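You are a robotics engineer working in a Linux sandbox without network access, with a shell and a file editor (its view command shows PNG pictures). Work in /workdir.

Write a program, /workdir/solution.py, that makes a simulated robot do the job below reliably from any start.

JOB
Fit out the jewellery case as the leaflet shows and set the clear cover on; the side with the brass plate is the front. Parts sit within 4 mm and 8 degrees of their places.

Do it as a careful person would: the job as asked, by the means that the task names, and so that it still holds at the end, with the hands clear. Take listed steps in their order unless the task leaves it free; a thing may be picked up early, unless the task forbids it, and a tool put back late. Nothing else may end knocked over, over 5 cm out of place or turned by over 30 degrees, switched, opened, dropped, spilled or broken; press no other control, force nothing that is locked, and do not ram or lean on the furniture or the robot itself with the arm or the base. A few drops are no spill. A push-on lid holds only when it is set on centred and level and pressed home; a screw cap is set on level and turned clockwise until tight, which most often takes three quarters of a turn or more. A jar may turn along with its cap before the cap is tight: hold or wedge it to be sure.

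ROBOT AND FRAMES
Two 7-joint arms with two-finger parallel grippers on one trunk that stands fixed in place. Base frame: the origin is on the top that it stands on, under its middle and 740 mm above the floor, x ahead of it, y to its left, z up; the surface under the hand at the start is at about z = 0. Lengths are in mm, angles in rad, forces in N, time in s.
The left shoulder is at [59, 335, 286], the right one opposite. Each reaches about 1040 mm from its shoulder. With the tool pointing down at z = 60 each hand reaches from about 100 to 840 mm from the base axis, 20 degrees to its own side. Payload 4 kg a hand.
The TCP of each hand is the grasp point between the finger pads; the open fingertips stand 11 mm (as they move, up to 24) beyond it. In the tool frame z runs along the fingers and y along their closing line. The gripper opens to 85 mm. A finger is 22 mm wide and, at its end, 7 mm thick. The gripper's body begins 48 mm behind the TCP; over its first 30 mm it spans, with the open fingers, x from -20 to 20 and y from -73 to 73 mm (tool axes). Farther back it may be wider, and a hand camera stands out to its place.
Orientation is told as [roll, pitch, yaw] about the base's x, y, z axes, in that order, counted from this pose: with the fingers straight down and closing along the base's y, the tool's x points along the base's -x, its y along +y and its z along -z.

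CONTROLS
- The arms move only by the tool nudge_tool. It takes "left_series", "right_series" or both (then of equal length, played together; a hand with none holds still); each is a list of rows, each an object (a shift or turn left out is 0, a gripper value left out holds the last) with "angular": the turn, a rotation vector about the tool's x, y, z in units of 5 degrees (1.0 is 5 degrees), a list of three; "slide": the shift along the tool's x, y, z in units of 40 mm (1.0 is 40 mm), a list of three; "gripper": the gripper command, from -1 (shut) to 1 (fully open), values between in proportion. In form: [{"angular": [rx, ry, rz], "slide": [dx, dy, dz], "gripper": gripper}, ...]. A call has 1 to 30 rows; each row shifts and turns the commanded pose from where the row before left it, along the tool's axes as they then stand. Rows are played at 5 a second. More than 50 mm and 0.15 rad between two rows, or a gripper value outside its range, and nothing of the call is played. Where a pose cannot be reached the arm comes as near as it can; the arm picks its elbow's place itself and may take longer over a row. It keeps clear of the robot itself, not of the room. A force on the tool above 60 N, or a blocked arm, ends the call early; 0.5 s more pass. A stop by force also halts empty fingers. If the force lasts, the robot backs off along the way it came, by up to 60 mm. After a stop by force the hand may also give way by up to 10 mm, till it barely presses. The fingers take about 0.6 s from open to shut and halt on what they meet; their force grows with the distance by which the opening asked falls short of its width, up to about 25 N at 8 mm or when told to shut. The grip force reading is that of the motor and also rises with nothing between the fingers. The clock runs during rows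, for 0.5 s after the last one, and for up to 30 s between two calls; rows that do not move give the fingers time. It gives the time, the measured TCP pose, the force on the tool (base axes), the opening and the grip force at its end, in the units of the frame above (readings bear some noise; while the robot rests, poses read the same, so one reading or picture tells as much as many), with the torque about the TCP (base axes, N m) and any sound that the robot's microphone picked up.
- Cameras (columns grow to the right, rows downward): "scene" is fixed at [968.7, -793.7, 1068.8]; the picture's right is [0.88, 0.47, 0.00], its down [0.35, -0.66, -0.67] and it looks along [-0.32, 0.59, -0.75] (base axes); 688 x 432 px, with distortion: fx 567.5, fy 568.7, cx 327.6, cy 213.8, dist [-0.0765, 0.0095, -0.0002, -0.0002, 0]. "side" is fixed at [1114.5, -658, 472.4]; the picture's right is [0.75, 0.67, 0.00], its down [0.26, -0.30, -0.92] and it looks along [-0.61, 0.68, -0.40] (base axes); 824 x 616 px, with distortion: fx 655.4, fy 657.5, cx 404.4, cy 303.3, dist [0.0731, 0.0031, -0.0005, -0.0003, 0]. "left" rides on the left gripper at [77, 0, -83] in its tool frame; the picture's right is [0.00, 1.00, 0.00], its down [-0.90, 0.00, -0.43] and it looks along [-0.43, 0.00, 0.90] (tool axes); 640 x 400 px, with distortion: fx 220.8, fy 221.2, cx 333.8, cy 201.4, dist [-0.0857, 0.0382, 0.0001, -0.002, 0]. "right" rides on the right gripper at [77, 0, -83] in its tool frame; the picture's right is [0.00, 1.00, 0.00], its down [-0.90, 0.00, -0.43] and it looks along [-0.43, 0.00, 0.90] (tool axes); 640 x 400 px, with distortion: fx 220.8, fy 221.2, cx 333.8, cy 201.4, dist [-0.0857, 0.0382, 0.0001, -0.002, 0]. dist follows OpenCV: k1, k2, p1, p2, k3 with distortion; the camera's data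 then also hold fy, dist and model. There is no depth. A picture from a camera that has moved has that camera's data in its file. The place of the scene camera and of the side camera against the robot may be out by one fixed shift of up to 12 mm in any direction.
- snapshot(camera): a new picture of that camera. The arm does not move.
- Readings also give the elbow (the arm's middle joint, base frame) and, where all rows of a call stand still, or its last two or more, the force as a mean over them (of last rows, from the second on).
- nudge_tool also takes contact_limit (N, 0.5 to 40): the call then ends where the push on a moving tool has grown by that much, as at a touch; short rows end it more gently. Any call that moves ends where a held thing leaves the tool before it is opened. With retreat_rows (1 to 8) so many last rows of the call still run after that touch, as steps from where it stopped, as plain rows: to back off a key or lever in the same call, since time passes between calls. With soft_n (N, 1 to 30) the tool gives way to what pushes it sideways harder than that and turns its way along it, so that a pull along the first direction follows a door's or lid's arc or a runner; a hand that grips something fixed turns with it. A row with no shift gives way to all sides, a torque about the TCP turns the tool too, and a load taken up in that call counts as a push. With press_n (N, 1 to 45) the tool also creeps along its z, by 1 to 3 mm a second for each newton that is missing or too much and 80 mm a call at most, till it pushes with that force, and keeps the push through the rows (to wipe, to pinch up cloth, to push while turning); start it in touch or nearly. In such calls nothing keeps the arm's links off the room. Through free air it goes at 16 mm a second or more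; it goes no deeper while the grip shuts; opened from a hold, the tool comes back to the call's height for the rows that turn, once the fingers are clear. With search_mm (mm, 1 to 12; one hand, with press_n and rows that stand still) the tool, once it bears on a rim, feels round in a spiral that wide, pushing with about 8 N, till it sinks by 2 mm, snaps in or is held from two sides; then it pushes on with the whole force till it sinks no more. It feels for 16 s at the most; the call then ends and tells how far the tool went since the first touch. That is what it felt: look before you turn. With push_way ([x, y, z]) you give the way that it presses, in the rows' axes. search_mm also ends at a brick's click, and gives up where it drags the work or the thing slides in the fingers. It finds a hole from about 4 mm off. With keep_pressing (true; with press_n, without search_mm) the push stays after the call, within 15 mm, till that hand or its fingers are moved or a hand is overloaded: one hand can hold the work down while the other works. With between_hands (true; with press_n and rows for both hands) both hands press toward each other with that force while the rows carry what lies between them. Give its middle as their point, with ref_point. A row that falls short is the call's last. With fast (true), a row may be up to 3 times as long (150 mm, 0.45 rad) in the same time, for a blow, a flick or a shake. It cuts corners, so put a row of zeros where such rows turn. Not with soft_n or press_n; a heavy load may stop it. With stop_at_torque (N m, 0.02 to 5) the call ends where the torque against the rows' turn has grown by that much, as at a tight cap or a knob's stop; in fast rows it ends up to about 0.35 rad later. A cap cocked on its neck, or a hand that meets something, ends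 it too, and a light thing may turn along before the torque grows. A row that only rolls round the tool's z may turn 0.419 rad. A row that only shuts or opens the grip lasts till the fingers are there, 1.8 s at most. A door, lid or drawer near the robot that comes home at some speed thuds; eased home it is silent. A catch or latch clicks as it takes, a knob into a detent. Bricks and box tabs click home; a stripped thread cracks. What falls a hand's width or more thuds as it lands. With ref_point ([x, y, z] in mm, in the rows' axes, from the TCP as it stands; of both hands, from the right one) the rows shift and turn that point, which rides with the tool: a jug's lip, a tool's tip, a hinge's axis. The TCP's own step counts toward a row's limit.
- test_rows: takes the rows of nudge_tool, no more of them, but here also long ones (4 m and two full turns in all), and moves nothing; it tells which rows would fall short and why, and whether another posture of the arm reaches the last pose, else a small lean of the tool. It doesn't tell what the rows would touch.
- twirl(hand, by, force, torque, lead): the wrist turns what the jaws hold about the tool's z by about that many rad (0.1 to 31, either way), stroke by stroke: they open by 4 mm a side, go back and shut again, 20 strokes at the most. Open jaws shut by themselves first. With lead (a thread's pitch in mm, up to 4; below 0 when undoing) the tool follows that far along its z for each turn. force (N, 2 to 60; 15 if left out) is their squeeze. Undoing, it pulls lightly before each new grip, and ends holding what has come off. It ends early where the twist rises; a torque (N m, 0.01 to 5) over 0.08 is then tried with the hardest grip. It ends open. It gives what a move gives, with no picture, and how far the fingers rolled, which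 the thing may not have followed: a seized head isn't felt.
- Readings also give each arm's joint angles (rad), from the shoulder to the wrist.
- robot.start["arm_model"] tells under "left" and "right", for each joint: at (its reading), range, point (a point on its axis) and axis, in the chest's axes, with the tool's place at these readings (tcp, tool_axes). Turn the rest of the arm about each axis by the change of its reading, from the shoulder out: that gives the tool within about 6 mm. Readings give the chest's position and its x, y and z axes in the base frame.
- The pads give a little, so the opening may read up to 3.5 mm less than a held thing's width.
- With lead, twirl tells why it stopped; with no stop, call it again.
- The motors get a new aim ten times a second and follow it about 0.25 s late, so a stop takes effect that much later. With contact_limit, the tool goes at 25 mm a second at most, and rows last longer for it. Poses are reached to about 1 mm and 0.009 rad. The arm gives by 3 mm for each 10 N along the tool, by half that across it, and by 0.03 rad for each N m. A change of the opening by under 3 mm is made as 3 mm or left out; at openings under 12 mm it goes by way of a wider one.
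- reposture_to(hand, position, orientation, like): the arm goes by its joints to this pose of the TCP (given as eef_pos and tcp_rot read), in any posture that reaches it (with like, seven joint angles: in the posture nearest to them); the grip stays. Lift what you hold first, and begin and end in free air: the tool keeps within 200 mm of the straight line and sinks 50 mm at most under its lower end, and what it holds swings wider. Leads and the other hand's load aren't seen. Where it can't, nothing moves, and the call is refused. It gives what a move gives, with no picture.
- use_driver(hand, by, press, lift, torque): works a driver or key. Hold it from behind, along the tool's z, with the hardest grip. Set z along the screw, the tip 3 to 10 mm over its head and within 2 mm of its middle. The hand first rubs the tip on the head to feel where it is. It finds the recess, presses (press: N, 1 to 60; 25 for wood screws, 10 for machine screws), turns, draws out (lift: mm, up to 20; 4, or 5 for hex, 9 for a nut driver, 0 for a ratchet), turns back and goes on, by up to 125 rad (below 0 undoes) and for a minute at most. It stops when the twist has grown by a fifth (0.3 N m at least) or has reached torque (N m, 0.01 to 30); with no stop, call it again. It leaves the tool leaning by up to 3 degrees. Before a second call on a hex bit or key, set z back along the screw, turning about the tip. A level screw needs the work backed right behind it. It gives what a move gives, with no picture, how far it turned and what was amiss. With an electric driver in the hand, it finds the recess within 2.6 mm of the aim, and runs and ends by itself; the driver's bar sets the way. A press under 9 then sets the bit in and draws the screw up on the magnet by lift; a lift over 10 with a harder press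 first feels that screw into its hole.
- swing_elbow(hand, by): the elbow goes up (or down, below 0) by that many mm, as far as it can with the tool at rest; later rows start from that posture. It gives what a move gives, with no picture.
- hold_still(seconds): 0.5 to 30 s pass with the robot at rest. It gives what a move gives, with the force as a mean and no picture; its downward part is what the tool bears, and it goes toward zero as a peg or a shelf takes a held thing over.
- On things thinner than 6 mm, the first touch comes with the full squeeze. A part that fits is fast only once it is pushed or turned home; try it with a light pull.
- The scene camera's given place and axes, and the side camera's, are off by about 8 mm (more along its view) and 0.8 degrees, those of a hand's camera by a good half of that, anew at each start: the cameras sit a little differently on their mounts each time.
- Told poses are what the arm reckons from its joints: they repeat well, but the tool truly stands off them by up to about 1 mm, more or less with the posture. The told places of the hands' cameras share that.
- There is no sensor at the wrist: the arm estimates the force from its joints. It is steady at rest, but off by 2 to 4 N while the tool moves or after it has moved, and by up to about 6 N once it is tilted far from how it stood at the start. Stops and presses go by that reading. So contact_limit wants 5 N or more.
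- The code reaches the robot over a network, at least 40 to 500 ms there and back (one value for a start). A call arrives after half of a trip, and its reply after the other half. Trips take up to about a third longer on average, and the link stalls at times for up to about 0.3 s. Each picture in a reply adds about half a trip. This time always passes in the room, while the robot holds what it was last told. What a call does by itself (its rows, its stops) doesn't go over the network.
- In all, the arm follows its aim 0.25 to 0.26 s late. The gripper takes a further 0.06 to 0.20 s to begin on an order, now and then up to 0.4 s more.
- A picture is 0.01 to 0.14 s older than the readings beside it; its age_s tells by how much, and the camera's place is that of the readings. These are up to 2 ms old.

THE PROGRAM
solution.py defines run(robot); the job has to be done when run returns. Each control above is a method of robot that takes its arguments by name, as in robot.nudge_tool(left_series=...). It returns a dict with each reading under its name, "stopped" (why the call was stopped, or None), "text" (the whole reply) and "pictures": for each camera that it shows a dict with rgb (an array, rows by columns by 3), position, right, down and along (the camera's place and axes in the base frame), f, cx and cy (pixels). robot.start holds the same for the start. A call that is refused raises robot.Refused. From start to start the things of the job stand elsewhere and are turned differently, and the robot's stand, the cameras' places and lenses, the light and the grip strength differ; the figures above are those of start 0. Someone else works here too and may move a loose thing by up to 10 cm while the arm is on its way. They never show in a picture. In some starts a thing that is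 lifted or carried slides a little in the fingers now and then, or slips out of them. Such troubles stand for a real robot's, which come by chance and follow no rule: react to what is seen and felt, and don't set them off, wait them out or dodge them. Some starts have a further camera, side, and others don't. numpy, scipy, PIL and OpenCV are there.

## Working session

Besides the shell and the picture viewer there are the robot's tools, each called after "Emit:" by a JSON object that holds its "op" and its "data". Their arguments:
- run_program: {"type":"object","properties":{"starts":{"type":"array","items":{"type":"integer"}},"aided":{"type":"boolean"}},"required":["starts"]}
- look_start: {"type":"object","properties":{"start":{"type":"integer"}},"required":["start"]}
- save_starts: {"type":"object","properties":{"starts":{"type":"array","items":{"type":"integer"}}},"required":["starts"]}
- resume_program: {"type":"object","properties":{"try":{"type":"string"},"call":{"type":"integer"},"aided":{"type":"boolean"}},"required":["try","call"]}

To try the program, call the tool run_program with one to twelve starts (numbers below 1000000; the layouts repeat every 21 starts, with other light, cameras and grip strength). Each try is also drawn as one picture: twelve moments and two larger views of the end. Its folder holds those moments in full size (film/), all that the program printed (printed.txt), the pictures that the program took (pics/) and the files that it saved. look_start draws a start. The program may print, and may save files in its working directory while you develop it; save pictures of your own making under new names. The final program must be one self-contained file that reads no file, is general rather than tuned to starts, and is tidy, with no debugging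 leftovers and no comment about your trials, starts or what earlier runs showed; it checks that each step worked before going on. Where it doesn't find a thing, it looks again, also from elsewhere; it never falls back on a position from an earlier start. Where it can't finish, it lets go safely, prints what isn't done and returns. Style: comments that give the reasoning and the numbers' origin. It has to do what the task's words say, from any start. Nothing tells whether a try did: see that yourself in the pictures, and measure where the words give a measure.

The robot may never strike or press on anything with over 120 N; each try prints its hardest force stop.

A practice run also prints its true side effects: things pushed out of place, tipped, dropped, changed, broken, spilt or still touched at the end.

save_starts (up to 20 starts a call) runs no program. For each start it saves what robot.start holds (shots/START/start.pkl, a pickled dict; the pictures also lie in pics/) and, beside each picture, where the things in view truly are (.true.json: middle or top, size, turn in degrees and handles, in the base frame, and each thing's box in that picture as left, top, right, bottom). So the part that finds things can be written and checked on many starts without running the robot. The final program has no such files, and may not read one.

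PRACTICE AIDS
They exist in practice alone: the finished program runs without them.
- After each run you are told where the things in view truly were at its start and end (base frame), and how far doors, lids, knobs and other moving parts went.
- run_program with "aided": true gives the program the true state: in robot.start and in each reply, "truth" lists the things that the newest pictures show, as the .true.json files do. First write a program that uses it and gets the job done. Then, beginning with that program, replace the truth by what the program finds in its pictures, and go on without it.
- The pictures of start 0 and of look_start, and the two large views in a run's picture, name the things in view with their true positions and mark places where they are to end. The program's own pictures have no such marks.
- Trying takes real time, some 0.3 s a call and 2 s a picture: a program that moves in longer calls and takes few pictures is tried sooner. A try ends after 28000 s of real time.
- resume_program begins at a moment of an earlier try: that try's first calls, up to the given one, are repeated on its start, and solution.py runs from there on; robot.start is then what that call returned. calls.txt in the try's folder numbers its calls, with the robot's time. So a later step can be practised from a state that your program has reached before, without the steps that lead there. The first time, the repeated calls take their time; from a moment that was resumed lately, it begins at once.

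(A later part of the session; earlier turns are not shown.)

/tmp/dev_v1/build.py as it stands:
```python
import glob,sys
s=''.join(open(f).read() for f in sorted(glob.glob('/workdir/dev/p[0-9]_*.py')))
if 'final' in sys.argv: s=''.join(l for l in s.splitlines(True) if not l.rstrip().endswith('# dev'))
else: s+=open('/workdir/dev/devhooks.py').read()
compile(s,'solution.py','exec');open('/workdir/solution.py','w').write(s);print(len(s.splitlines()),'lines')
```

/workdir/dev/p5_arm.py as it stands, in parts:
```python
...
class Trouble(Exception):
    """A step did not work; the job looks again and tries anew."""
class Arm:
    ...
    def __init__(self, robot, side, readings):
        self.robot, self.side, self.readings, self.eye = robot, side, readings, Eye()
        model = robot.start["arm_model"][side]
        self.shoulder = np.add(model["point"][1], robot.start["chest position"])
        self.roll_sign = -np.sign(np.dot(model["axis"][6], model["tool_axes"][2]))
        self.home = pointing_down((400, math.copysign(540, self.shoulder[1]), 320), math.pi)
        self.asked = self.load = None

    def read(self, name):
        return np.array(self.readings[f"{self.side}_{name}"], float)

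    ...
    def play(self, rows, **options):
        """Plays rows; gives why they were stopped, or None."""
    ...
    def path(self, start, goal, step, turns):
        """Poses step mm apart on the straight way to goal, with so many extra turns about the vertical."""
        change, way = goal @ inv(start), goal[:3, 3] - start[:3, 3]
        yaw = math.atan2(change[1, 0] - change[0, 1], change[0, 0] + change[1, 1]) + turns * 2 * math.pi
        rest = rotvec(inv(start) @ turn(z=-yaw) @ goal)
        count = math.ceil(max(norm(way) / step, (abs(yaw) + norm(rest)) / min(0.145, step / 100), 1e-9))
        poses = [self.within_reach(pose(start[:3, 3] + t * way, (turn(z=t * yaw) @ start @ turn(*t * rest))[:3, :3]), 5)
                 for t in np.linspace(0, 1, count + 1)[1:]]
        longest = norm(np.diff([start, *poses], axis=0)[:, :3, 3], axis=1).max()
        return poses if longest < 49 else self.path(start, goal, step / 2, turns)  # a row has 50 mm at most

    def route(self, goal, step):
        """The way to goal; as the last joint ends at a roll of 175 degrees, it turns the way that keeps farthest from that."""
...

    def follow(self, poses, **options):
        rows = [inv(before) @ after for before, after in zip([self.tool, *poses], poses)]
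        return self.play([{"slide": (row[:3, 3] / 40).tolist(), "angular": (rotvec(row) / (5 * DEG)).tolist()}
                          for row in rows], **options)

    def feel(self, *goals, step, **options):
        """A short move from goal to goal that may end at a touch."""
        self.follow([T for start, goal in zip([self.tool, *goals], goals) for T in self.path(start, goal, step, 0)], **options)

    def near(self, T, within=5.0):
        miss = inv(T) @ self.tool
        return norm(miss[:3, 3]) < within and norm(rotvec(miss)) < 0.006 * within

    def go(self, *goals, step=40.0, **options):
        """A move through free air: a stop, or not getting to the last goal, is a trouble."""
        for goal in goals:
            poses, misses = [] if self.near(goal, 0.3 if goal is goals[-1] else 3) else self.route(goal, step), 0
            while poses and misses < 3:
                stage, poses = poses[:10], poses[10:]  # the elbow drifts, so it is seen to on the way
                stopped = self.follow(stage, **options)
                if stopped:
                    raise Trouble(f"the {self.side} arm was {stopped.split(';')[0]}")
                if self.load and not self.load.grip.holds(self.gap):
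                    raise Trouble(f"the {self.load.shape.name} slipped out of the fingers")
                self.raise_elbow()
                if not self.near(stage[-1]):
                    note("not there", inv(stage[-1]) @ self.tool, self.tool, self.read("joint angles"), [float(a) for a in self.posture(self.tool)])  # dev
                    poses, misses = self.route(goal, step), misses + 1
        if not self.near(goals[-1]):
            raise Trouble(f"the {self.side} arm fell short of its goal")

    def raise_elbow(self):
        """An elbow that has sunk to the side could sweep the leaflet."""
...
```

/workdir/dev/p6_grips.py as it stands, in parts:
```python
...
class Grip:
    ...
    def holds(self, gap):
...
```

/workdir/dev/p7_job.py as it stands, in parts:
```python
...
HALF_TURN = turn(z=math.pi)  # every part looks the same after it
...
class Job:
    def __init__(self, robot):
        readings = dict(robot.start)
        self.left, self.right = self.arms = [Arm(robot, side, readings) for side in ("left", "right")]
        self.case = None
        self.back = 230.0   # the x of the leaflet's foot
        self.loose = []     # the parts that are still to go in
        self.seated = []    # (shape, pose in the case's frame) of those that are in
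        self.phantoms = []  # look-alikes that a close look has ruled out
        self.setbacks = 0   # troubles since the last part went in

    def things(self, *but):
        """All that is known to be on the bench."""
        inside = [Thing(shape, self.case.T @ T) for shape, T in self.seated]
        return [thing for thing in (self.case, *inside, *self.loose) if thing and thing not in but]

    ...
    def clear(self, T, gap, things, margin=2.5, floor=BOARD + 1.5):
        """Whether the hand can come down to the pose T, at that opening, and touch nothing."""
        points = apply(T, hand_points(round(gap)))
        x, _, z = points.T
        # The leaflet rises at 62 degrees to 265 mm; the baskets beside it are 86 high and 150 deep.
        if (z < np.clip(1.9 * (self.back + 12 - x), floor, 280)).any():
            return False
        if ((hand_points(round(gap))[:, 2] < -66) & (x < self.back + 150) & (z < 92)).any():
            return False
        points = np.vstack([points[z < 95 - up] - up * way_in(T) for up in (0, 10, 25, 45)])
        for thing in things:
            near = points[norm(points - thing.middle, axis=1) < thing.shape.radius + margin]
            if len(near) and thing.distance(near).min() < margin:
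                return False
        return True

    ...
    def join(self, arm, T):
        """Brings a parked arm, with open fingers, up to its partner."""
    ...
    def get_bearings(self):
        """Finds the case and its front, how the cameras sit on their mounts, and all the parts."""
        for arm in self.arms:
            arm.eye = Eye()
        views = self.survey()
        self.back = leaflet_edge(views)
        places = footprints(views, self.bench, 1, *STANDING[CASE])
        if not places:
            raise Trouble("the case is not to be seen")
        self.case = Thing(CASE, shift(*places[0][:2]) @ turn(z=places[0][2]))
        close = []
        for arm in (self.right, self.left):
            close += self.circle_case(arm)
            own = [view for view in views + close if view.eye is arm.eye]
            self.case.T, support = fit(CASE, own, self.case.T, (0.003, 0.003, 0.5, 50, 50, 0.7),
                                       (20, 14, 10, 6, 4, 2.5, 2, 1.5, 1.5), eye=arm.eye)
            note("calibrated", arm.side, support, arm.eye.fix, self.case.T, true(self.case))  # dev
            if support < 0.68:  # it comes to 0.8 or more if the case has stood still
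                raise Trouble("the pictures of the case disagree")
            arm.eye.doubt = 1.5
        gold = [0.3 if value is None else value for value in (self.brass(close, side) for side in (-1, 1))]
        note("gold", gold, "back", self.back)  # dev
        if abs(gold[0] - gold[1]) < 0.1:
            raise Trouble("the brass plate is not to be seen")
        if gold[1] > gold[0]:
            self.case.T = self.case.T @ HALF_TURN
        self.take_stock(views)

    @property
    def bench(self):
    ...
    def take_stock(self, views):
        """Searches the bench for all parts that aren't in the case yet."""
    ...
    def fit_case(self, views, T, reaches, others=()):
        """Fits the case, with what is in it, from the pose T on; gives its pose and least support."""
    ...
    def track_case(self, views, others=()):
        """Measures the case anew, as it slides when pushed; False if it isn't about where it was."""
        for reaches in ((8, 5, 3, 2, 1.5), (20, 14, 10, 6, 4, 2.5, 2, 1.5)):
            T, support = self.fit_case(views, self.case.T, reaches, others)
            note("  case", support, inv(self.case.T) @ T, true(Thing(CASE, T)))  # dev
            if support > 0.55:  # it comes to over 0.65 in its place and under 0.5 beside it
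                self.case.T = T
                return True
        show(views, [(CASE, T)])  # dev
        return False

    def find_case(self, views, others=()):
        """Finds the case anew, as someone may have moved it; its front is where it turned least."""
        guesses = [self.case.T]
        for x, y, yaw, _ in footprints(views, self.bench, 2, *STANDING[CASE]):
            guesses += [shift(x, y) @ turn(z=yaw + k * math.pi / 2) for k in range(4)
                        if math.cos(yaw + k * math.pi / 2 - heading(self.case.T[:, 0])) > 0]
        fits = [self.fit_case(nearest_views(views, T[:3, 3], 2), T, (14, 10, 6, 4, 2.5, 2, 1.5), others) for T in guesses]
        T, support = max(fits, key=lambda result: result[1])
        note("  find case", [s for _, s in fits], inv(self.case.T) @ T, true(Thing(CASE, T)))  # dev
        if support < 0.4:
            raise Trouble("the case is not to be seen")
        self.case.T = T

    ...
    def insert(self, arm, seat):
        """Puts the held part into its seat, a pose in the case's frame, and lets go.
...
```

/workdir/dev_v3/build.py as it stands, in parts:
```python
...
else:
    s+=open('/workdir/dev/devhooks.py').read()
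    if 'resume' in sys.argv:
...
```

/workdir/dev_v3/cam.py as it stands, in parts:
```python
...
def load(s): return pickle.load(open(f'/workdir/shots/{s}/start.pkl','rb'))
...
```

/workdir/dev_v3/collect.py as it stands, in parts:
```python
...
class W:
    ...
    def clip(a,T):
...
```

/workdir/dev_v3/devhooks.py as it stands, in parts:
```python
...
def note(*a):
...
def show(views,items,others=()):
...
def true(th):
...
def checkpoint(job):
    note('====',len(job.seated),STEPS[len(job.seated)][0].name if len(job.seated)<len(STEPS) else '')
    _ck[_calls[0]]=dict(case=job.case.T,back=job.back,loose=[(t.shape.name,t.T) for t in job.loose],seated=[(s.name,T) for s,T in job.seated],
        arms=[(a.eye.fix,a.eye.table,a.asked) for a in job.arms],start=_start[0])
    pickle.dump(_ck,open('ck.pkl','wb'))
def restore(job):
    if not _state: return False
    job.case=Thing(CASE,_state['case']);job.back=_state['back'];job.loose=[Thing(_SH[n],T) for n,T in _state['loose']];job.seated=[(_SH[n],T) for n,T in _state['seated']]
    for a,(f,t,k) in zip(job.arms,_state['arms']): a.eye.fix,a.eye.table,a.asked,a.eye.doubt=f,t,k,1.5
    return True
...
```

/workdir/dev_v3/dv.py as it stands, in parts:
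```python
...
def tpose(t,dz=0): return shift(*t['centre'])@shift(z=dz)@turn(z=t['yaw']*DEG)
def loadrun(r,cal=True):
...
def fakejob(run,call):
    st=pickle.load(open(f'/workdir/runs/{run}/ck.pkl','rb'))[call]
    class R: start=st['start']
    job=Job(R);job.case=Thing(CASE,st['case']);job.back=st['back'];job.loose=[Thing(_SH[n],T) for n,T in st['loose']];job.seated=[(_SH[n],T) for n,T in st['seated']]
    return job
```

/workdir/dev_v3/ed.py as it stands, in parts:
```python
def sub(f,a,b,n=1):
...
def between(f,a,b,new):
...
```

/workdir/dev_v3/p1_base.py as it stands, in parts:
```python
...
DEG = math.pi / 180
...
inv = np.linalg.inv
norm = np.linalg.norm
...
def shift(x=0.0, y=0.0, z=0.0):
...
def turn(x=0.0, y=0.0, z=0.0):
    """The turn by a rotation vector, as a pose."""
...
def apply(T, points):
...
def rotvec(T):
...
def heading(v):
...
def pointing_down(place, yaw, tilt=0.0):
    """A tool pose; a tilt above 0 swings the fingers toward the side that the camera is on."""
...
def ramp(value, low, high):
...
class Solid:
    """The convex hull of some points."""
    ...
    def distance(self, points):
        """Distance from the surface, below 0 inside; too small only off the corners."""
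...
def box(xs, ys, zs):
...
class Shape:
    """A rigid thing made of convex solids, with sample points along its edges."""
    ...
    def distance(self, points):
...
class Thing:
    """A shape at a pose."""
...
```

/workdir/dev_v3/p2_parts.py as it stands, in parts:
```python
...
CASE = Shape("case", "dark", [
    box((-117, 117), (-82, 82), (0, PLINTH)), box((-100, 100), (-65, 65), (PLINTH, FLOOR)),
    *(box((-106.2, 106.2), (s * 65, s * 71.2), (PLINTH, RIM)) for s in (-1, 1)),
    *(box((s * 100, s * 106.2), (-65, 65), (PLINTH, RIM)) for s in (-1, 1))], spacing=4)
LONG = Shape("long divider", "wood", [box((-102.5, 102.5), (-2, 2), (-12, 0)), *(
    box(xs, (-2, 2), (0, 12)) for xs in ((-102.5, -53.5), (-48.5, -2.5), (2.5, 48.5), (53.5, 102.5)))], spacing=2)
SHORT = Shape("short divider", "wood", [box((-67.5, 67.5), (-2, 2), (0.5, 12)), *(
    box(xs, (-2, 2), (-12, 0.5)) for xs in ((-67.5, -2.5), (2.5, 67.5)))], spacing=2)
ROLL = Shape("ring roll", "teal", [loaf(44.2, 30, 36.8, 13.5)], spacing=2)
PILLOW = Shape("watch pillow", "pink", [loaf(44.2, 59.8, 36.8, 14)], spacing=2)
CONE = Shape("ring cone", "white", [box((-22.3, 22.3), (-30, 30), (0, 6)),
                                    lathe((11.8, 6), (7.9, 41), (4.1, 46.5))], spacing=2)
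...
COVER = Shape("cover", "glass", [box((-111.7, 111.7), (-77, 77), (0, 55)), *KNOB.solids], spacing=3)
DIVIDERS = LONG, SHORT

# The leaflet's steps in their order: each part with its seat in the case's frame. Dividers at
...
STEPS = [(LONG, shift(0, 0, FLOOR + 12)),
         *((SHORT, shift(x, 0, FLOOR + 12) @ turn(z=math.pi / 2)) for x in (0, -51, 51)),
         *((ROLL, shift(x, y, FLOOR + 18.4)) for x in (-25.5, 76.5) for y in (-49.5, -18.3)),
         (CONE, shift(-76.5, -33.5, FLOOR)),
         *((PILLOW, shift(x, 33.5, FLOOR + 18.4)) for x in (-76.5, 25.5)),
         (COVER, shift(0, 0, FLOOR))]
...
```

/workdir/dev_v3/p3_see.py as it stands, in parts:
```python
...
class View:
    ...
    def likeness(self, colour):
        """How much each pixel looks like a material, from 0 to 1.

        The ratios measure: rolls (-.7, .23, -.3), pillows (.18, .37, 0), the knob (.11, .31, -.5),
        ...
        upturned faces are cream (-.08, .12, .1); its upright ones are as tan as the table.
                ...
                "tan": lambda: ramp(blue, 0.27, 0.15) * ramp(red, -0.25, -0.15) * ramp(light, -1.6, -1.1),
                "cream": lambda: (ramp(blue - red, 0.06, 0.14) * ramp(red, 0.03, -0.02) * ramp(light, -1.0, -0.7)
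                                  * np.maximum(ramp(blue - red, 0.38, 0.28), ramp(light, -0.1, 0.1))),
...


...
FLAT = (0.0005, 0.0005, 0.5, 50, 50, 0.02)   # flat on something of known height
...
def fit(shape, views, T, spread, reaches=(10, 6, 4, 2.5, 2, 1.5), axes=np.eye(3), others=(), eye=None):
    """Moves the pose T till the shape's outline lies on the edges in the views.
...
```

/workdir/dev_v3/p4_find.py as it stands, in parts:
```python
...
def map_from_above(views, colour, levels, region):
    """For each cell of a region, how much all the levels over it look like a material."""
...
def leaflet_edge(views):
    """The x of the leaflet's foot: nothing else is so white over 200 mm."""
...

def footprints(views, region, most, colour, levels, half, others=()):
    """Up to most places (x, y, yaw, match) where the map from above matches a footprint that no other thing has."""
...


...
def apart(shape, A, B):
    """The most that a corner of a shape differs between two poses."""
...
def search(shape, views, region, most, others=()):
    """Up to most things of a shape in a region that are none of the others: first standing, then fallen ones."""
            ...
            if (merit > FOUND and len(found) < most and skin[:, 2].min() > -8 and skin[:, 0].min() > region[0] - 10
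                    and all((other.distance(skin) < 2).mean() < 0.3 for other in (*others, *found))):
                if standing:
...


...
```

```bash
cd /workdir; cat > dev/extra.py <<'E'

def _run(robot):
    job = Job(robot); arm = job.left
    C = [arm.tool]
    def to(*poses, **o):
        rows = [inv(a) @ b for a, b in zip([C[0], *poses], poses)]; C[0] = poses[-1]
        arm.play([{"slide": (row[:3, 3] / 40).tolist(), "angular": (rotvec(row) / (5 * DEG)).tolist()} for row in rows], **o)
    def err():
        m = arm.tool
        return '%4.1f %4.1f %4.1f|%5.2f %5.2f %5.2f' % (*(m - C[0])[:3,3], *(rotvec(m @ inv(C[0]))/DEG))
    T0 = pointing_down((580, 160, 200), 90*DEG)
    to(*arm.path(C[0], T0, 40, 0)); print('arrive', err())
    for name, D in (('x', shift(x=.25)), ('z', shift(z=-.25))):
        for k in range(9):
            to(D @ C[0]); print(name, err())
    for k in range(9):
        to(C[0] @ turn(z=0.1*DEG)); print('yaw', err())
    rnd = np.random.default_rng(1)
    for mode in ('plain', 'wiggle', 'plain5', 'limit'):
        for k in range(6):
            T = shift(*rnd.normal(0, 3, 3)) @ T0 @ turn(*rnd.normal(0, .3*DEG, 3))
            if mode == 'plain': to(*arm.path(C[0], T, 2, 0))
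            elif mode == 'plain5': to(shift(z=5) @ T, T)
            elif mode == 'limit': to(shift(z=10) @ T @ turn(z=3*DEG), shift(z=6) @ T, shift(z=3) @ T, T, contact_limit=8)
            else: to(shift(z=5) @ T @ turn(z=3*DEG), T)
            print(mode, err())
E
python3 dev/build.py extra
```

```text
1709 lines
```

Emit:
{"op": "run_program", "data": {"starts": [0], "aided": true}}

```text
start 0: the program ran to its end; ended at 71 s after 52 calls; force stops 0; side effects: none; picture: runs/022_start0/film.png
truly, at the start (base frame, mm): jewellery case middle [520.0, -14.0, 19.0], turned -176.0 degrees; long divider middle [345.0, 265.0, 18.0], turned 90.0 degrees; short divider middle [495.0, 180.0, 18.0], turned 180.0 degrees; short divider middle [495.0, 230.0, 18.0], turned 180.0 degrees; short divider middle [495.0, 280.0, 18.0], turned 180.0 degrees; ring roll middle [600.0, -368.0, 25.0], turned -66.0 degrees; ring roll middle [597.0, -275.0, 25.0], turned -82.0 degrees; ring roll middle [533.0, -155.0, 25.0], turned 93.0 degrees; ring roll middle [583.0, -188.0, 25.0], turned 174.0 degrees; watch pillow middle [610.0, 318.0, 23.0], turned -178.0 degrees; watch pillow middle [450.0, 350.0, 25.0], turned 90.0 degrees; ring cone middle [509.0, -274.0, 30.0], turned 174.0 degrees; case cover middle [396.0, -263.0, 47.0], turned 84.0 degrees; divider rack middle [450.0, 265.0, 8.0], turned 90.0 degrees; cover board middle [464.0, -270.0, 3.0], turned 84.0 degrees; case leaflet middle [179.0, -61.0, 133.0], turned 89.0 degrees
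truly, at the end (base frame, mm): jewellery case middle [520.0, -14.0, 19.0], turned -176.0 degrees; long divider middle [345.0, 265.0, 18.0], turned 90.0 degrees; short divider middle [495.0, 180.0, 18.0], turned 180.0 degrees; short divider middle [495.0, 230.0, 18.0], turned 180.0 degrees; short divider middle [495.0, 280.0, 18.0], turned 180.0 degrees; ring roll middle [600.0, -368.0, 25.0], turned -66.0 degrees; ring roll middle [597.0, -275.0, 25.0], turned -82.0 degrees; ring roll middle [533.0, -155.0, 25.0], turned 93.0 degrees; ring roll middle [583.0, -188.0, 25.0], turned 174.0 degrees; watch pillow middle [610.0, 318.0, 23.0], turned -178.0 degrees; watch pillow middle [450.0, 350.0, 25.0], turned 90.0 degrees; ring cone middle [509.0, -274.0, 30.0], turned 174.0 degrees; case cover middle [396.0, -263.0, 47.0], turned 84.0 degrees; divider rack middle [450.0, 265.0, 8.0], turned 90.0 degrees; cover board middle [464.0, -270.0, 3.0], turned 84.0 degrees; case leaflet middle [179.0, -61.0, 133.0], turned 89.0 degrees
arrive  0.1 -0.7 -0.9| 0.11  0.29  0.30
x -0.6 -0.1 -0.3| 0.11  0.11  0.13
x -0.2  0.1 -0.3| 0.11  0.23  0.13
x -0.8 -0.2 -0.1| 0.11  0.11  0.13
x -1.0 -0.2 -0.2| 0.11  0.11  0.13
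x -0.2  0.4 -0.2|-0.00  0.11  0.13
x -0.6  0.3 -0.2| 0.11  0.11  0.13
x -0.9  0.3 -0.2| 0.11  0.11  0.13
x -0.6 -0.4 -0.2| 0.11  0.11  0.13
x -1.0  0.1 -0.1|-0.00  0.11  0.13
z -1.0  0.1  0.1| 0.11  0.11  0.13
z -1.0  0.1  0.3| 0.11  0.11  0.13
z -1.0  0.1 -0.3| 0.11  0.23  0.13
z -1.0  0.1 -0.1| 0.11  0.11  0.13
z -1.0  0.1  0.2| 0.11  0.11  0.13
z -1.0  0.1  0.4| 0.11  0.11  0.13
z -1.0  0.1  0.7| 0.11  0.11  0.13
z -1.0  0.1  0.9| 0.11  0.11  0.13
z -1.0  0.2 -0.2| 0.11  0.23  0.13
yaw -1.0  0.2 -0.1| 0.11  0.11  0.23
yaw -1.0  0.2 -0.1| 0.11  0.11  0.33
yaw -1.0  0.3 -0.1| 0.12  0.11 -0.09
yaw -1.0  0.2 -0.1| 0.12  0.11  0.01
yaw -1.0  0.2 -0.1| 0.12  0.11  0.11
yaw -1.0  0.2 -0.1| 0.12  0.11  0.21
yaw -1.0  0.2 -0.1| 0.12  0.11  0.31
yaw -1.0  0.3 -0.1| 0.06  0.11 -0.11
yaw -1.0  0.2 -0.2| 0.06  0.23 -0.00
plain -0.3 -0.1  0.1| 0.04  0.24 -0.26
plain -0.3 -0.2  0.6| 0.12  0.20 -0.23
plain -0.7 -0.1  0.4| 0.30 -0.11  0.04
plain -0.4  0.3  0.1|-0.01 -0.08 -0.09
plain -0.8  0.2  0.2|-0.05 -0.13 -0.04
plain -0.5 -0.1  0.5|-0.09  0.04  0.10
wiggle -0.5  0.1  0.3| 0.15 -0.14 -0.19
wiggle -0.3 -0.3  0.6| 0.01 -0.09 -0.14
wiggle -0.8 -0.3  0.6|-0.07 -0.02 -0.02
wiggle -0.5 -0.2 -0.2|-0.09 -0.01 -0.08
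wiggle -0.1  0.1  0.2|-0.06 -0.05 -0.07
wiggle -0.5  0.3  0.1|-0.15  0.08 -0.19
plain5 -0.5  0.4  0.5| 0.13 -0.13 -0.15
plain5 -0.2 -0.4  0.1| 0.14 -0.05 -0.06
plain5 -0.2  0.5  0.6| 0.02  0.11  0.04
plain5  0.2 -0.5  0.5| 0.20 -0.08 -0.38
plain5 -0.2 -0.1  0.4|-0.31  0.22  0.10
plain5 -0.5  0.6  0.2|-0.09 -0.17 -0.04
limit -0.3 -0.2 -0.1|-0.06  0.04 -0.02
limit -0.2  0.2  0.1|-0.14  0.26 -0.13
limit -0.4  0.5 -0.4|-0.15  0.07 -0.12
limit -0.0  0.2  0.2|-0.22  0.14 -0.12
limit -0.6 -0.3 -0.3| 0.19  0.03 -0.10
limit  0.1 -0.2  0.2|-0.07 -0.08 -0.12
```

```bash
cd /workdir/dev; cat > t40.py <<'E'
from dv import *
ims=[]
for r in '016_start44 016_start45 016_start48 016_start49 016_start50 016_start53 019_start59 019_start33 019_start28 016_start62'.split():
    V,eyes,tr=loadrun(r);V=V[:8];back=leaflet_edge(V)
    for v in V:
        red,blue,light=v.ratios
        v.maps['ground']=np.maximum(v.likeness('board'),v.likeness('tan')*ramp(light,-.35,-.2)).astype(np.float32)
    x,y,g=map_from_above(V,'ground',(0,),(back-100,back+300,-700,800))
    im=cv2.cvtColor((g*255).astype(np.uint8),cv2.COLOR_GRAY2BGR)
    ims.append(im)
cv2.imwrite('/workdir/v/a.jpg',np.hstack([i[:750,:200] for i in ims[:8]]))
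E
python3 t40.py
```

```text
(no output)
```

View /workdir/v/a.jpg

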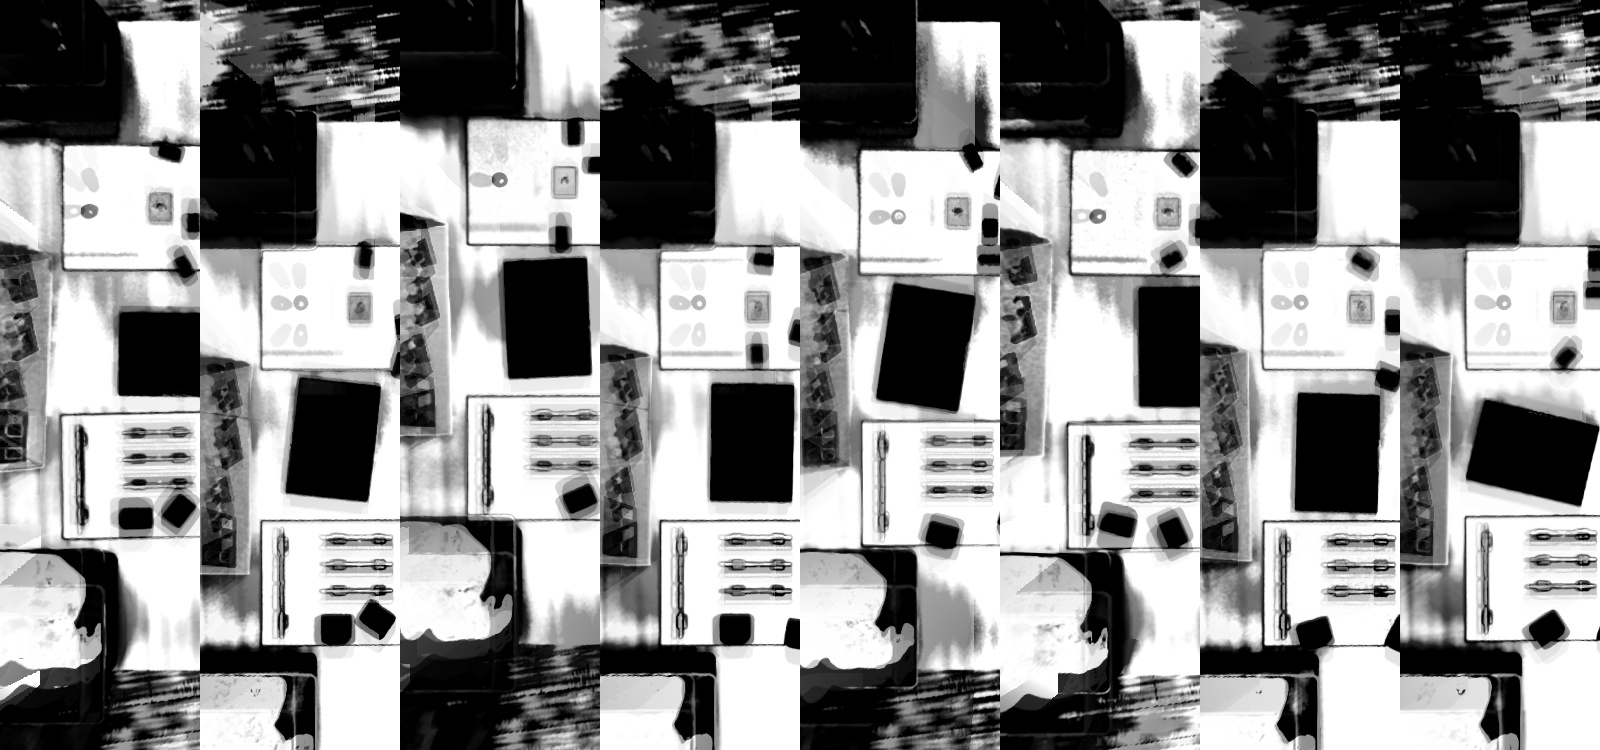

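```bash
cd /workdir/dev; cat > t41.py <<'E'
from dv import *
BASKET = Shape("basket", "dark", [box((-145, 145), (-110, 110), (0, 85))], spacing=8)
for r in '016_start44 016_start45 016_start46 016_start48 016_start49 016_start50 016_start51 016_start53 016_start54 016_start56 019_start59 019_start33 019_start28 019_start22 019_start26 019_start3 019_start44 019_start53 016_start62 015_start40'.split():
    V,eyes,tr=loadrun(r);V=V[:8];back=leaflet_edge(V)
    d=pickle.load(open(f'/workdir/runs/{r}/data.pkl','rb'));seen={}
    for p in d['pics'][:30]:
        for t in (p.get('truth') or []): seen[t['name']]=t['centre']
    for v in V:
        red,blue,light=v.ratios
        v.maps['ground']=np.maximum(v.likeness('board')*ramp(blue,.5,.42),v.likeness('tan')*ramp(light,-.35,-.2)).astype(np.float32)
    x,y,g=map_from_above(V,'ground',(0,),(back+20,back+120,-700,800))
    prof=np.convolve(g.mean(axis=1),np.ones(10)/10,'same');y=y[:,0];mid=seen['jewellery case'][1];out=[]
    for side,name in ((-1,'returns basket'),(1,'orders basket')):
        away=side*(y-mid);c=away[(prof<0.2)&(away>200)]
        wall=mid+side*(c.min()-8)
        T0=shift(back,wall+side*110)
        T,s=fit(BASKET,V,T0,(0.0005,0.0005,0.002,50,50,0.02),(14,10,6,4,2.5,2))
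        out+=[(T0[:2,3]-seen[name][:2]).round(),(T[:2,3]-seen[name][:2]).round(),round(s,2)]
    print(r,out)
E
python3 t41.py
```

```text
016_start44 [array([ 9., 17.]), array([-2., -4.]), np.float64(0.71), array([ 9., -9.]), array([-4.,  4.]), np.float64(0.75)]
016_start45 [array([13., 19.]), array([-2., -4.]), np.float64(0.56), array([ 13., -15.]), array([0., 2.]), np.float64(0.65)]
016_start46 [array([-3., 19.]), array([-4., -3.]), np.float64(0.53), array([ -3., -15.]), array([-3.,  4.]), np.float64(0.69)]
016_start48 [array([ 1., 17.]), array([-1., -4.]), np.float64(0.63), array([  1., -19.]), array([-2.,  4.]), np.float64(0.62)]
016_start49 [array([15., 19.]), array([-4., -4.]), np.float64(0.62), array([ 15., -15.]), array([-3.,  3.]), np.float64(0.72)]
016_start50 [array([13., 27.]), array([-1., -4.]), np.float64(0.53), array([ 13., -13.]), array([-3.,  4.]), np.float64(0.64)]
016_start51 [array([ 5., 19.]), array([-5., -4.]), np.float64(0.63), array([  5., -15.]), array([-2.,  3.]), np.float64(0.64)]
016_start53 [array([ 1., 19.]), array([-3., -3.]), np.float64(0.72), array([ 1., -3.]), array([-2., 11.]), np.float64(0.54)]
016_start54 [array([-1., 23.]), array([-8.,  1.]), np.float64(0.5), array([ -1., -13.]), array([-4.,  3.]), np.float64(0.6)]
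016_start56 [array([ 1., 17.]), array([-4., -5.]), np.float64(0.62), array([  1., -13.]), array([-3.,  4.]), np.float64(0.69)]
019_start59 [array([ 9., 17.]), array([-4., -4.]), np.float64(0.69), array([  9., -17.]), array([-2.,  4.]), np.float64(0.68)]
019_start33 [array([ 3., 19.]), array([-4., -3.]), np.float64(0.57), array([  3., -17.]), array([-2.,  2.]), np.float64(0.64)]
019_start28 [array([15., 21.]), array([-5., -2.]), np.float64(0.54), array([ 15., -15.]), array([-2.,  3.]), np.float64(0.64)]
019_start22 [array([ 5., 21.]), array([-3., -4.]), np.float64(0.58), array([  5., -15.]), array([-2.,  3.]), np.float64(0.68)]
019_start26 [array([11., 17.]), array([-4., -3.]), np.float64(0.7), array([ 11., -13.]), array([-4.,  5.]), np.float64(0.72)]
019_start3 [array([13., 19.]), array([-5., -3.]), np.float64(0.65), array([ 13., -13.]), array([-2.,  3.]), np.float64(0.64)]
019_start44 [array([ 9., 17.]), array([-3., -4.]), np.float64(0.71), array([ 9., -9.]), array([-4.,  4.]), np.float64(0.73)]
019_start53 [array([ 1., 19.]), array([-3., -4.]), np.float64(0.64), array([  1., -11.]), array([-3.,  5.]), np.float64(0.69)]
016_start62 [array([ 3., 23.]), array([-3., -5.]), np.float64(0.56), array([  3., -13.]), array([-4.,  4.]), np.float64(0.69)]
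015_start40 [array([ 5., 17.]), array([-3., -4.]), np.float64(0.66), array([  5., -13.]), array([-3.,  4.]), np.float64(0.71)]
```

```bash
cd /workdir/dev; cat > t42.py <<'E'
from dv import *
import re
from multiprocessing import Pool
def one(r):
    V,eyes,tr=loadrun(r);d=pickle.load(open(f'/workdir/runs/{r}/data.pkl','rb'));L=open(f'/workdir/runs/{r}/log.txt').read().splitlines()
    ck=pickle.load(open(f'/workdir/runs/{r}/ck.pkl','rb'));out=[]
    for i,l in enumerate(L):
        if '  check' not in l: continue
        call=int(l.split()[0]);c0=max(c for c in ck if c<call);job=fakejob(r,c0);n=len(job.seated)
        if STEPS[n][0] not in (ROLL,PILLOW,CONE): continue
        ks=[int(re.search(r'view (\d+)',x)[1]) for x in L[i+1:i+4]];views=[V[k] for k in ks]
        shape,seat=STEPS[n];tt=d['pics'][ks[-1]]['truth']
        c=[t for t in tt if t['name']=='jewellery case'][0];C=tpose(c,-19)
        if math.cos(heading(C[:,0])-heading(job.case.T[:,0]))<0: C=C@HALF_TURN
        job.case.T=C;job.track_case(views,[Thing(shape,C@seat)]);S=job.case.T@seat
        t=min([t for t in tt if t['name']==shape.name],key=lambda t:norm(S[:3,3]-t['centre']));off=apply(inv(C@seat),t['centre'])
        s=f'{r} {call} {n} true {off[:2].round(0)} tilt {t["tilt"]}'
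        for reaches in ((3,2.5,2,1.5),(9,6,4,2.5,2,1.5)):
            T,sup=fit(shape,views,S,FLAT,reaches,others=job.things());s+=f' | {sup:.2f} {(inv(S)@T)[:2,3].round(1)} {apart(shape,T,S):.1f}'
        out.append(s)
    return out
with Pool(8) as p:
    for o in p.map(one,[f'019_start{s}' for s in (26,3,33,44,22,59)]): print('\n'.join(o))
E
nproc; OMP_NUM_THREADS=1 python3 t42.py
```

```text
2
Still running in the background as job /tmp/bash_jobs.1000/a537f0cc3a19 (pid 7167).
```

```bash
cd /workdir; cp -r dev dev_v4; cd dev; cat > /tmp/e1.py <<'E'
import sys; sys.path.insert(0,'/workdir/dev')
from ed import *
# --- aim filter
sub('p5_arm.py','''        self.asked = self.load = None

''','''        self.asked = self.load = None
        self.aim, self.landings = self.tool, 1  # the commanded pose, and how many readings bear it out

''')
between('p5_arm.py','    def follow(self','    def feel(self','''    def follow(self, poses, **options):
        """Plays the way through poses. Rows count from the commanded pose, which the arm misses by a
        random half millimetre each time; so that pose is kept track of, as a running mean."""
        if not self.near(self.aim, 1.8):
            self.aim, self.landings = self.tool, 1
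        rows = [inv(before) @ after for before, after in zip([self.aim, *poses], poses)]
        stopped = self.play([{"slide": (row[:3, 3] / 40).tolist(), "angular": (rotvec(row) / (5 * DEG)).tolist()}
                             for row in rows], **options)
        self.landings = 1 if stopped or not self.near(poses[-1], 1.8) else min(self.landings + 1, 5)
        miss = inv(poses[-1]) @ self.tool
        self.aim = poses[-1] @ shift(*miss[:3, 3] / self.landings) @ turn(*rotvec(miss) / self.landings)
        return stopped

''')
between('p5_arm.py','        for goal in goals:\n            poses, misses','        if not self.near(goals[-1])','''        for goal in goals:
            there, misses = self.near(goal, 0.3 if goal is goals[-1] else 3), 0
            while not there and misses < 3:
                poses = self.route(goal, step)
                stopped = self.follow(poses[:10], **options)  # in stages, as the elbow drifts on the way
                if stopped:
                    raise Trouble(f"the {self.side} arm was {stopped.split(';')[0]}")
                if self.load and not self.load.grip.holds(self.gap):
                    raise Trouble(f"the {self.load.shape.name} slipped out of the fingers")
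                self.raise_elbow()
                if not self.near(poses[:10][-1]): note("not there", inv(poses[:10][-1]) @ self.tool, self.tool, self.read("ft_force"))  # dev
                there, misses = self.near(poses[-1]), misses + (not self.near(poses[:10][-1]))
''')
sub('p5_arm.py','min(0.145, step / 100)','min(0.135, step / 100)')
sub('p5_arm.py','return poses if longest < 49 else self.path(start, goal, step / 2, turns)  # a row has 50 mm at most','return poses if longest < 47 else self.path(start, goal, step / 2, turns)  # a row takes 50 mm and 0.15 rad')
# --- baskets
sub('p2_parts.py','DIVIDERS = LONG, SHORT\n','''BASKET = Shape("basket", "dark", [Solid([(x * (141 + z / 17), y * (106 + z / 17), z)
                                         for x in (-1, 1) for y in (-1, 1) for z in (0, 85)])], spacing=8)
DIVIDERS = LONG, SHORT
''')
sub('p3_see.py','''                "cream": lambda''','''                "bare": lambda: np.maximum(self.likeness("board") * ramp(blue, 0.5, 0.42),
                                           self.likeness("tan") * ramp(light, -0.35, -0.2)),
                "cream": lambda''')
sub('p4_find.py','def footprints(','''def find_baskets(views, back, middle):
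    """The baskets at the bench's ends: to each side of y = middle, the first wall across the bare top."""
    _, y, bare = map_from_above(views, "bare", (0,), (back + 20, back + 120, -750, 850))
    walls = y[cv2.blur(bare.mean(axis=1), (1, 10)).ravel() < 0.2, 0]
    guesses = [shift(back, min(beyond, key=lambda y: side * y) + side * 116)
               for side in (-1, 1) for beyond in [walls[side * (walls - middle) > 200]] if len(beyond)]
    return [Thing(BASKET, fit(BASKET, views, T, (0.0005, 0.0005, 0.002, 50, 50, 0.02), (14, 10, 6, 4, 2.5, 2))[0])
            for T in guesses]


def footprints(''')
sub('p4_find.py','all((other.distance(skin) < 2).mean() < 0.3 for other in (*others, *found))):',
 'all((other.distance(skin) < 2).mean() < (0.7 if other.shape is CASE else 0.3) for other in (*others, *found))):')
sub('p7_job.py','''        self.loose = []     # the parts''','''        self.baskets = []
        self.loose = []     # the parts''')
sub('p7_job.py','(self.case, *inside, *self.loose) if','(self.case, *inside, *self.loose, *self.baskets) if')
between('p7_job.py','        # The leaflet rises at 62','        points = np.vstack([points[z < 95','''        if (z < np.clip(1.9 * (self.back + 12 - x), floor, 280)).any():  # the leaflet rises at 62 degrees to 265 mm
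            return False
''')
sub('p7_job.py','points[z < 95 - up]','points[z < 100 - up]')
sub('p7_job.py','''        self.take_stock(views)

    @property''','''        self.baskets = find_baskets(views, self.back, self.case.T[1, 3])
        note("baskets", [b.T for b in self.baskets])  # dev
        self.take_stock(views)

    @property''')
# --- tracking
between('p7_job.py','        for reaches in ((8, 5, 3, 2, 1.5), (20','    def find_case','''        # A narrow search can miss it, a wide one can stray to a board's edge.
        T, support = max((self.fit_case(views, self.case.T, (20, 14, 10, 6, 4, 2.5, 2, 1.5)[first:], others)
                          for first in (5, 3, 0)), key=lambda result: result[1])
        note("  case", support, inv(self.case.T) @ T, true(Thing(CASE, T)))  # dev
        if support <= 0.55: show(views, [(CASE, T)])  # dev
        if support > 0.55:  # it comes to over 0.65 in its place and under 0.5 beside it
            self.case.T = T
        return support > 0.55

''')
sub('devhooks.py',"dict(case=job.case.T,","dict(baskets=[b.T for b in job.baskets],case=job.case.T,")
sub('devhooks.py',"job.back=_state['back'];","job.back=_state['back'];job.baskets=[Thing(BASKET,T) for T in _state.get('baskets',[])];")
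sub('dv.py',"job.back=st['back'];","job.back=st['back'];job.baskets=[Thing(BASKET,T) for T in st.get('baskets',[])];")
sub('dv.py',"class R: start=st['start']","class R: start=dict(st['start'],**{f'{s}_{k}':[400,0,300] for s in ('left','right') for k in ('eef_pos','tcp_rot')})")
E
python3 /tmp/e1.py; cat /tmp/bash_jobs.1000/a537f0cc3a19/stdout
```

```text
2
```

```bash
ps aux | grep t42 | head; free -m; cat /tmp/bash_jobs.1000/a537f0cc3a19/std*
```

```text
               total        used        free      shared  buff/cache   available
Mem:            3984         410        3658          13          77        3573
Swap:              0           0           0
2
```

```bash
pkill -f t42.py; cd /workdir/dev; python3 - <<'E'
s=open('t42.py').read()
s=s[:s.index('with Pool')]+"for s in sys.argv[1:]: print('\\n'.join(one(s)),flush=True)\n"
open('t42.py','w').write(s)
E
timeout 500 python3 t42.py 019_start{26,3,33,44}
```

```text
019_start26 251 4 true [ 0. -0.] tilt 0 | 0.83 [0.6 1.4] 1.8 | 0.84 [0.6 1.4] 1.8
019_start26 293 5 true [1. 2.] tilt 0 | 0.75 [1.2 1.2] 1.9 | 0.76 [1.2 1.1] 1.9
019_start26 365 6 true [0. 5.] tilt 0 | 0.41 [0.8 0.1] 1.0 | 0.75 [1.1 6. ] 6.2
019_start26 405 6 true [0. 5.] tilt 0 | 0.47 [0.5 0.9] 2.4 | 0.72 [0.8 5. ] 5.1
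019_start26 515 6 true [0. 5.] tilt 0 | 0.49 [0.5 1.2] 2.6 | 0.77 [0.6 4.8] 4.9
019_start26 552 6 true [2. 1.] tilt 0 | 0.81 [ 1.2 -0.2] 1.3 | 0.80 [ 1.2 -0.1] 1.2
019_start26 590 7 true [1. 1.] tilt 0 | 0.86 [0.7 1.5] 1.9 | 0.85 [0.7 1.5] 1.9
019_start26 628 8 true [ 1. -1.] tilt 0 | 0.82 [ 1.2 -1.2] 1.9 | 0.83 [ 1.2 -1.3] 1.8
019_start26 749 9 true [ 2. -0.] tilt 0 | 0.92 [ 1.1 -0.6] 1.3 | 0.92 [ 1.1 -0.6] 1.3
019_start26 784 10 true [ 0. -1.] tilt 0 | 0.85 [ 0.6 -0.7] 2.2 | 0.85 [ 0.6 -0.7] 2.2
019_start3 298 4 true [0. 2.] tilt 0 | 0.72 [1.1 0.8] 1.4 | 0.73 [1.1 0.8] 1.4
019_start3 338 5 true [-0.  1.] tilt 0 | 0.84 [ 0.1 -0.3] 0.6 | 0.84 [ 0.1 -0.3] 0.5
019_start3 378 6 true [-1.  5.] tilt 0 | 0.43 [-0.7  0.1] 1.4 | 0.75 [-0.7  4. ] 4.1
019_start3 415 6 true [-1.  5.] tilt 0 | 0.59 [-1.4  0.7] 2.1 | 0.62 [-0.5  4. ] 4.0
019_start3 453 6 true [-1.  2.] tilt 0 | 0.93 [-0.3  0.3] 0.7 | 0.93 [-0.3  0.3] 0.7
019_start3 563 7 true [1. 1.] tilt 0 | 0.79 [ 1.  -0.6] 1.3 | 0.80 [ 1.  -0.6] 1.3
019_start3 601 8 true [-0.  1.] tilt 0 | 0.80 [-0.2  1.1] 1.6 | 0.81 [-0.2  1.1] 1.6
019_start3 635 9 true [ 1. -0.] tilt 0 | 0.82 [1.2 0.2] 1.2 | 0.83 [1.2 0.9] 1.5
019_start3 669 10 true [ 1. -1.] tilt 0 | 0.91 [ 1.3 -0.7] 1.5 | 0.91 [ 1.3 -0.7] 1.5
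019_start33 254 4 true [ 2. -0.] tilt 0 | 0.82 [0.7 0.7] 1.1 | 0.83 [0.7 0.7] 1.2
019_start33 292 5 true [1. 0.] tilt 0 | 0.81 [ 0.1 -0.1] 0.5 | 0.81 [ 0.1 -0.1] 0.5
019_start33 331 6 true [1. 2.] tilt 0 | 0.59 [-0.1  0.8] 1.0 | 0.68 [-0.1  2.1] 2.4
019_start33 369 6 true [1. 2.] tilt 0 | 0.74 [-0.4 -0.1] 0.5 | 0.64 [-0.3  0.8] 1.3
019_start33 479 7 true [1. 1.] tilt 0 | 0.80 [0.5 1. ] 1.5 | 0.81 [0.5 0.9] 1.4
019_start33 518 8 true [ 1. -0.] tilt 0 | 0.77 [0.5 0.8] 1.7 | 0.78 [0.5 0.8] 1.7
019_start33 556 9 true [2. 1.] tilt 0 | 0.90 [1.3 0.1] 1.4 | 0.89 [1.3 0.2] 1.4
019_start33 590 10 true [ 2. -0.] tilt 0 | 0.91 [ 1.2 -0.4] 1.3 | 0.92 [ 1.2 -0.4] 1.3
019_start44 267 4 true [-0. -0.] tilt 0 | 0.82 [-1.3  0.8] 1.6 | 0.81 [-1.3  0.8] 1.6
019_start44 303 5 true [ 1. -0.] tilt 0 | 0.79 [0.7 1. ] 1.6 | 0.78 [0.7 0.9] 1.4
019_start44 339 6 true [-0.  0.] tilt 0 | 0.78 [-0.7  0.8] 1.2 | 0.77 [-0.7  0.8] 1.2
019_start44 377 7 true [-1.  1.] tilt 0 | 0.82 [-0.4  0.9] 1.1 | 0.82 [-0.4  0.9] 1.1
019_start44 414 8 true [-0. -0.] tilt 0 | 0.82 [-0.3 -0.5] 1.1 | 0.82 [-0.3 -0.5] 1.1
019_start44 451 9 true [ 0. -0.] tilt 0 | 0.83 [0.4 0.5] 0.8 | 0.83 [0.4 0.5] 0.8
019_start44 532 10 true [-6.  0.] tilt 65 | 0.38 [-0.1  0.3] 2.9 | 0.38 [2.8 0.4] 8.1
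019_start44 604 10 true [-6. -1.] tilt 60 | 0.52 [-0.2  2.1] 3.7 | 0.41 [-2.4 -4.5] 7.7
019_start44 675 10 true [  7. -25.] tilt 0 | 0.61 [-1.9  1.8] 3.1 | 0.53 [0.4 4.7] 5.6
019_start44 710 10 true [1. 0.] tilt 0 | 0.84 [1.1 0.1] 1.4 | 0.58 [1.4 4.5] 6.0
```

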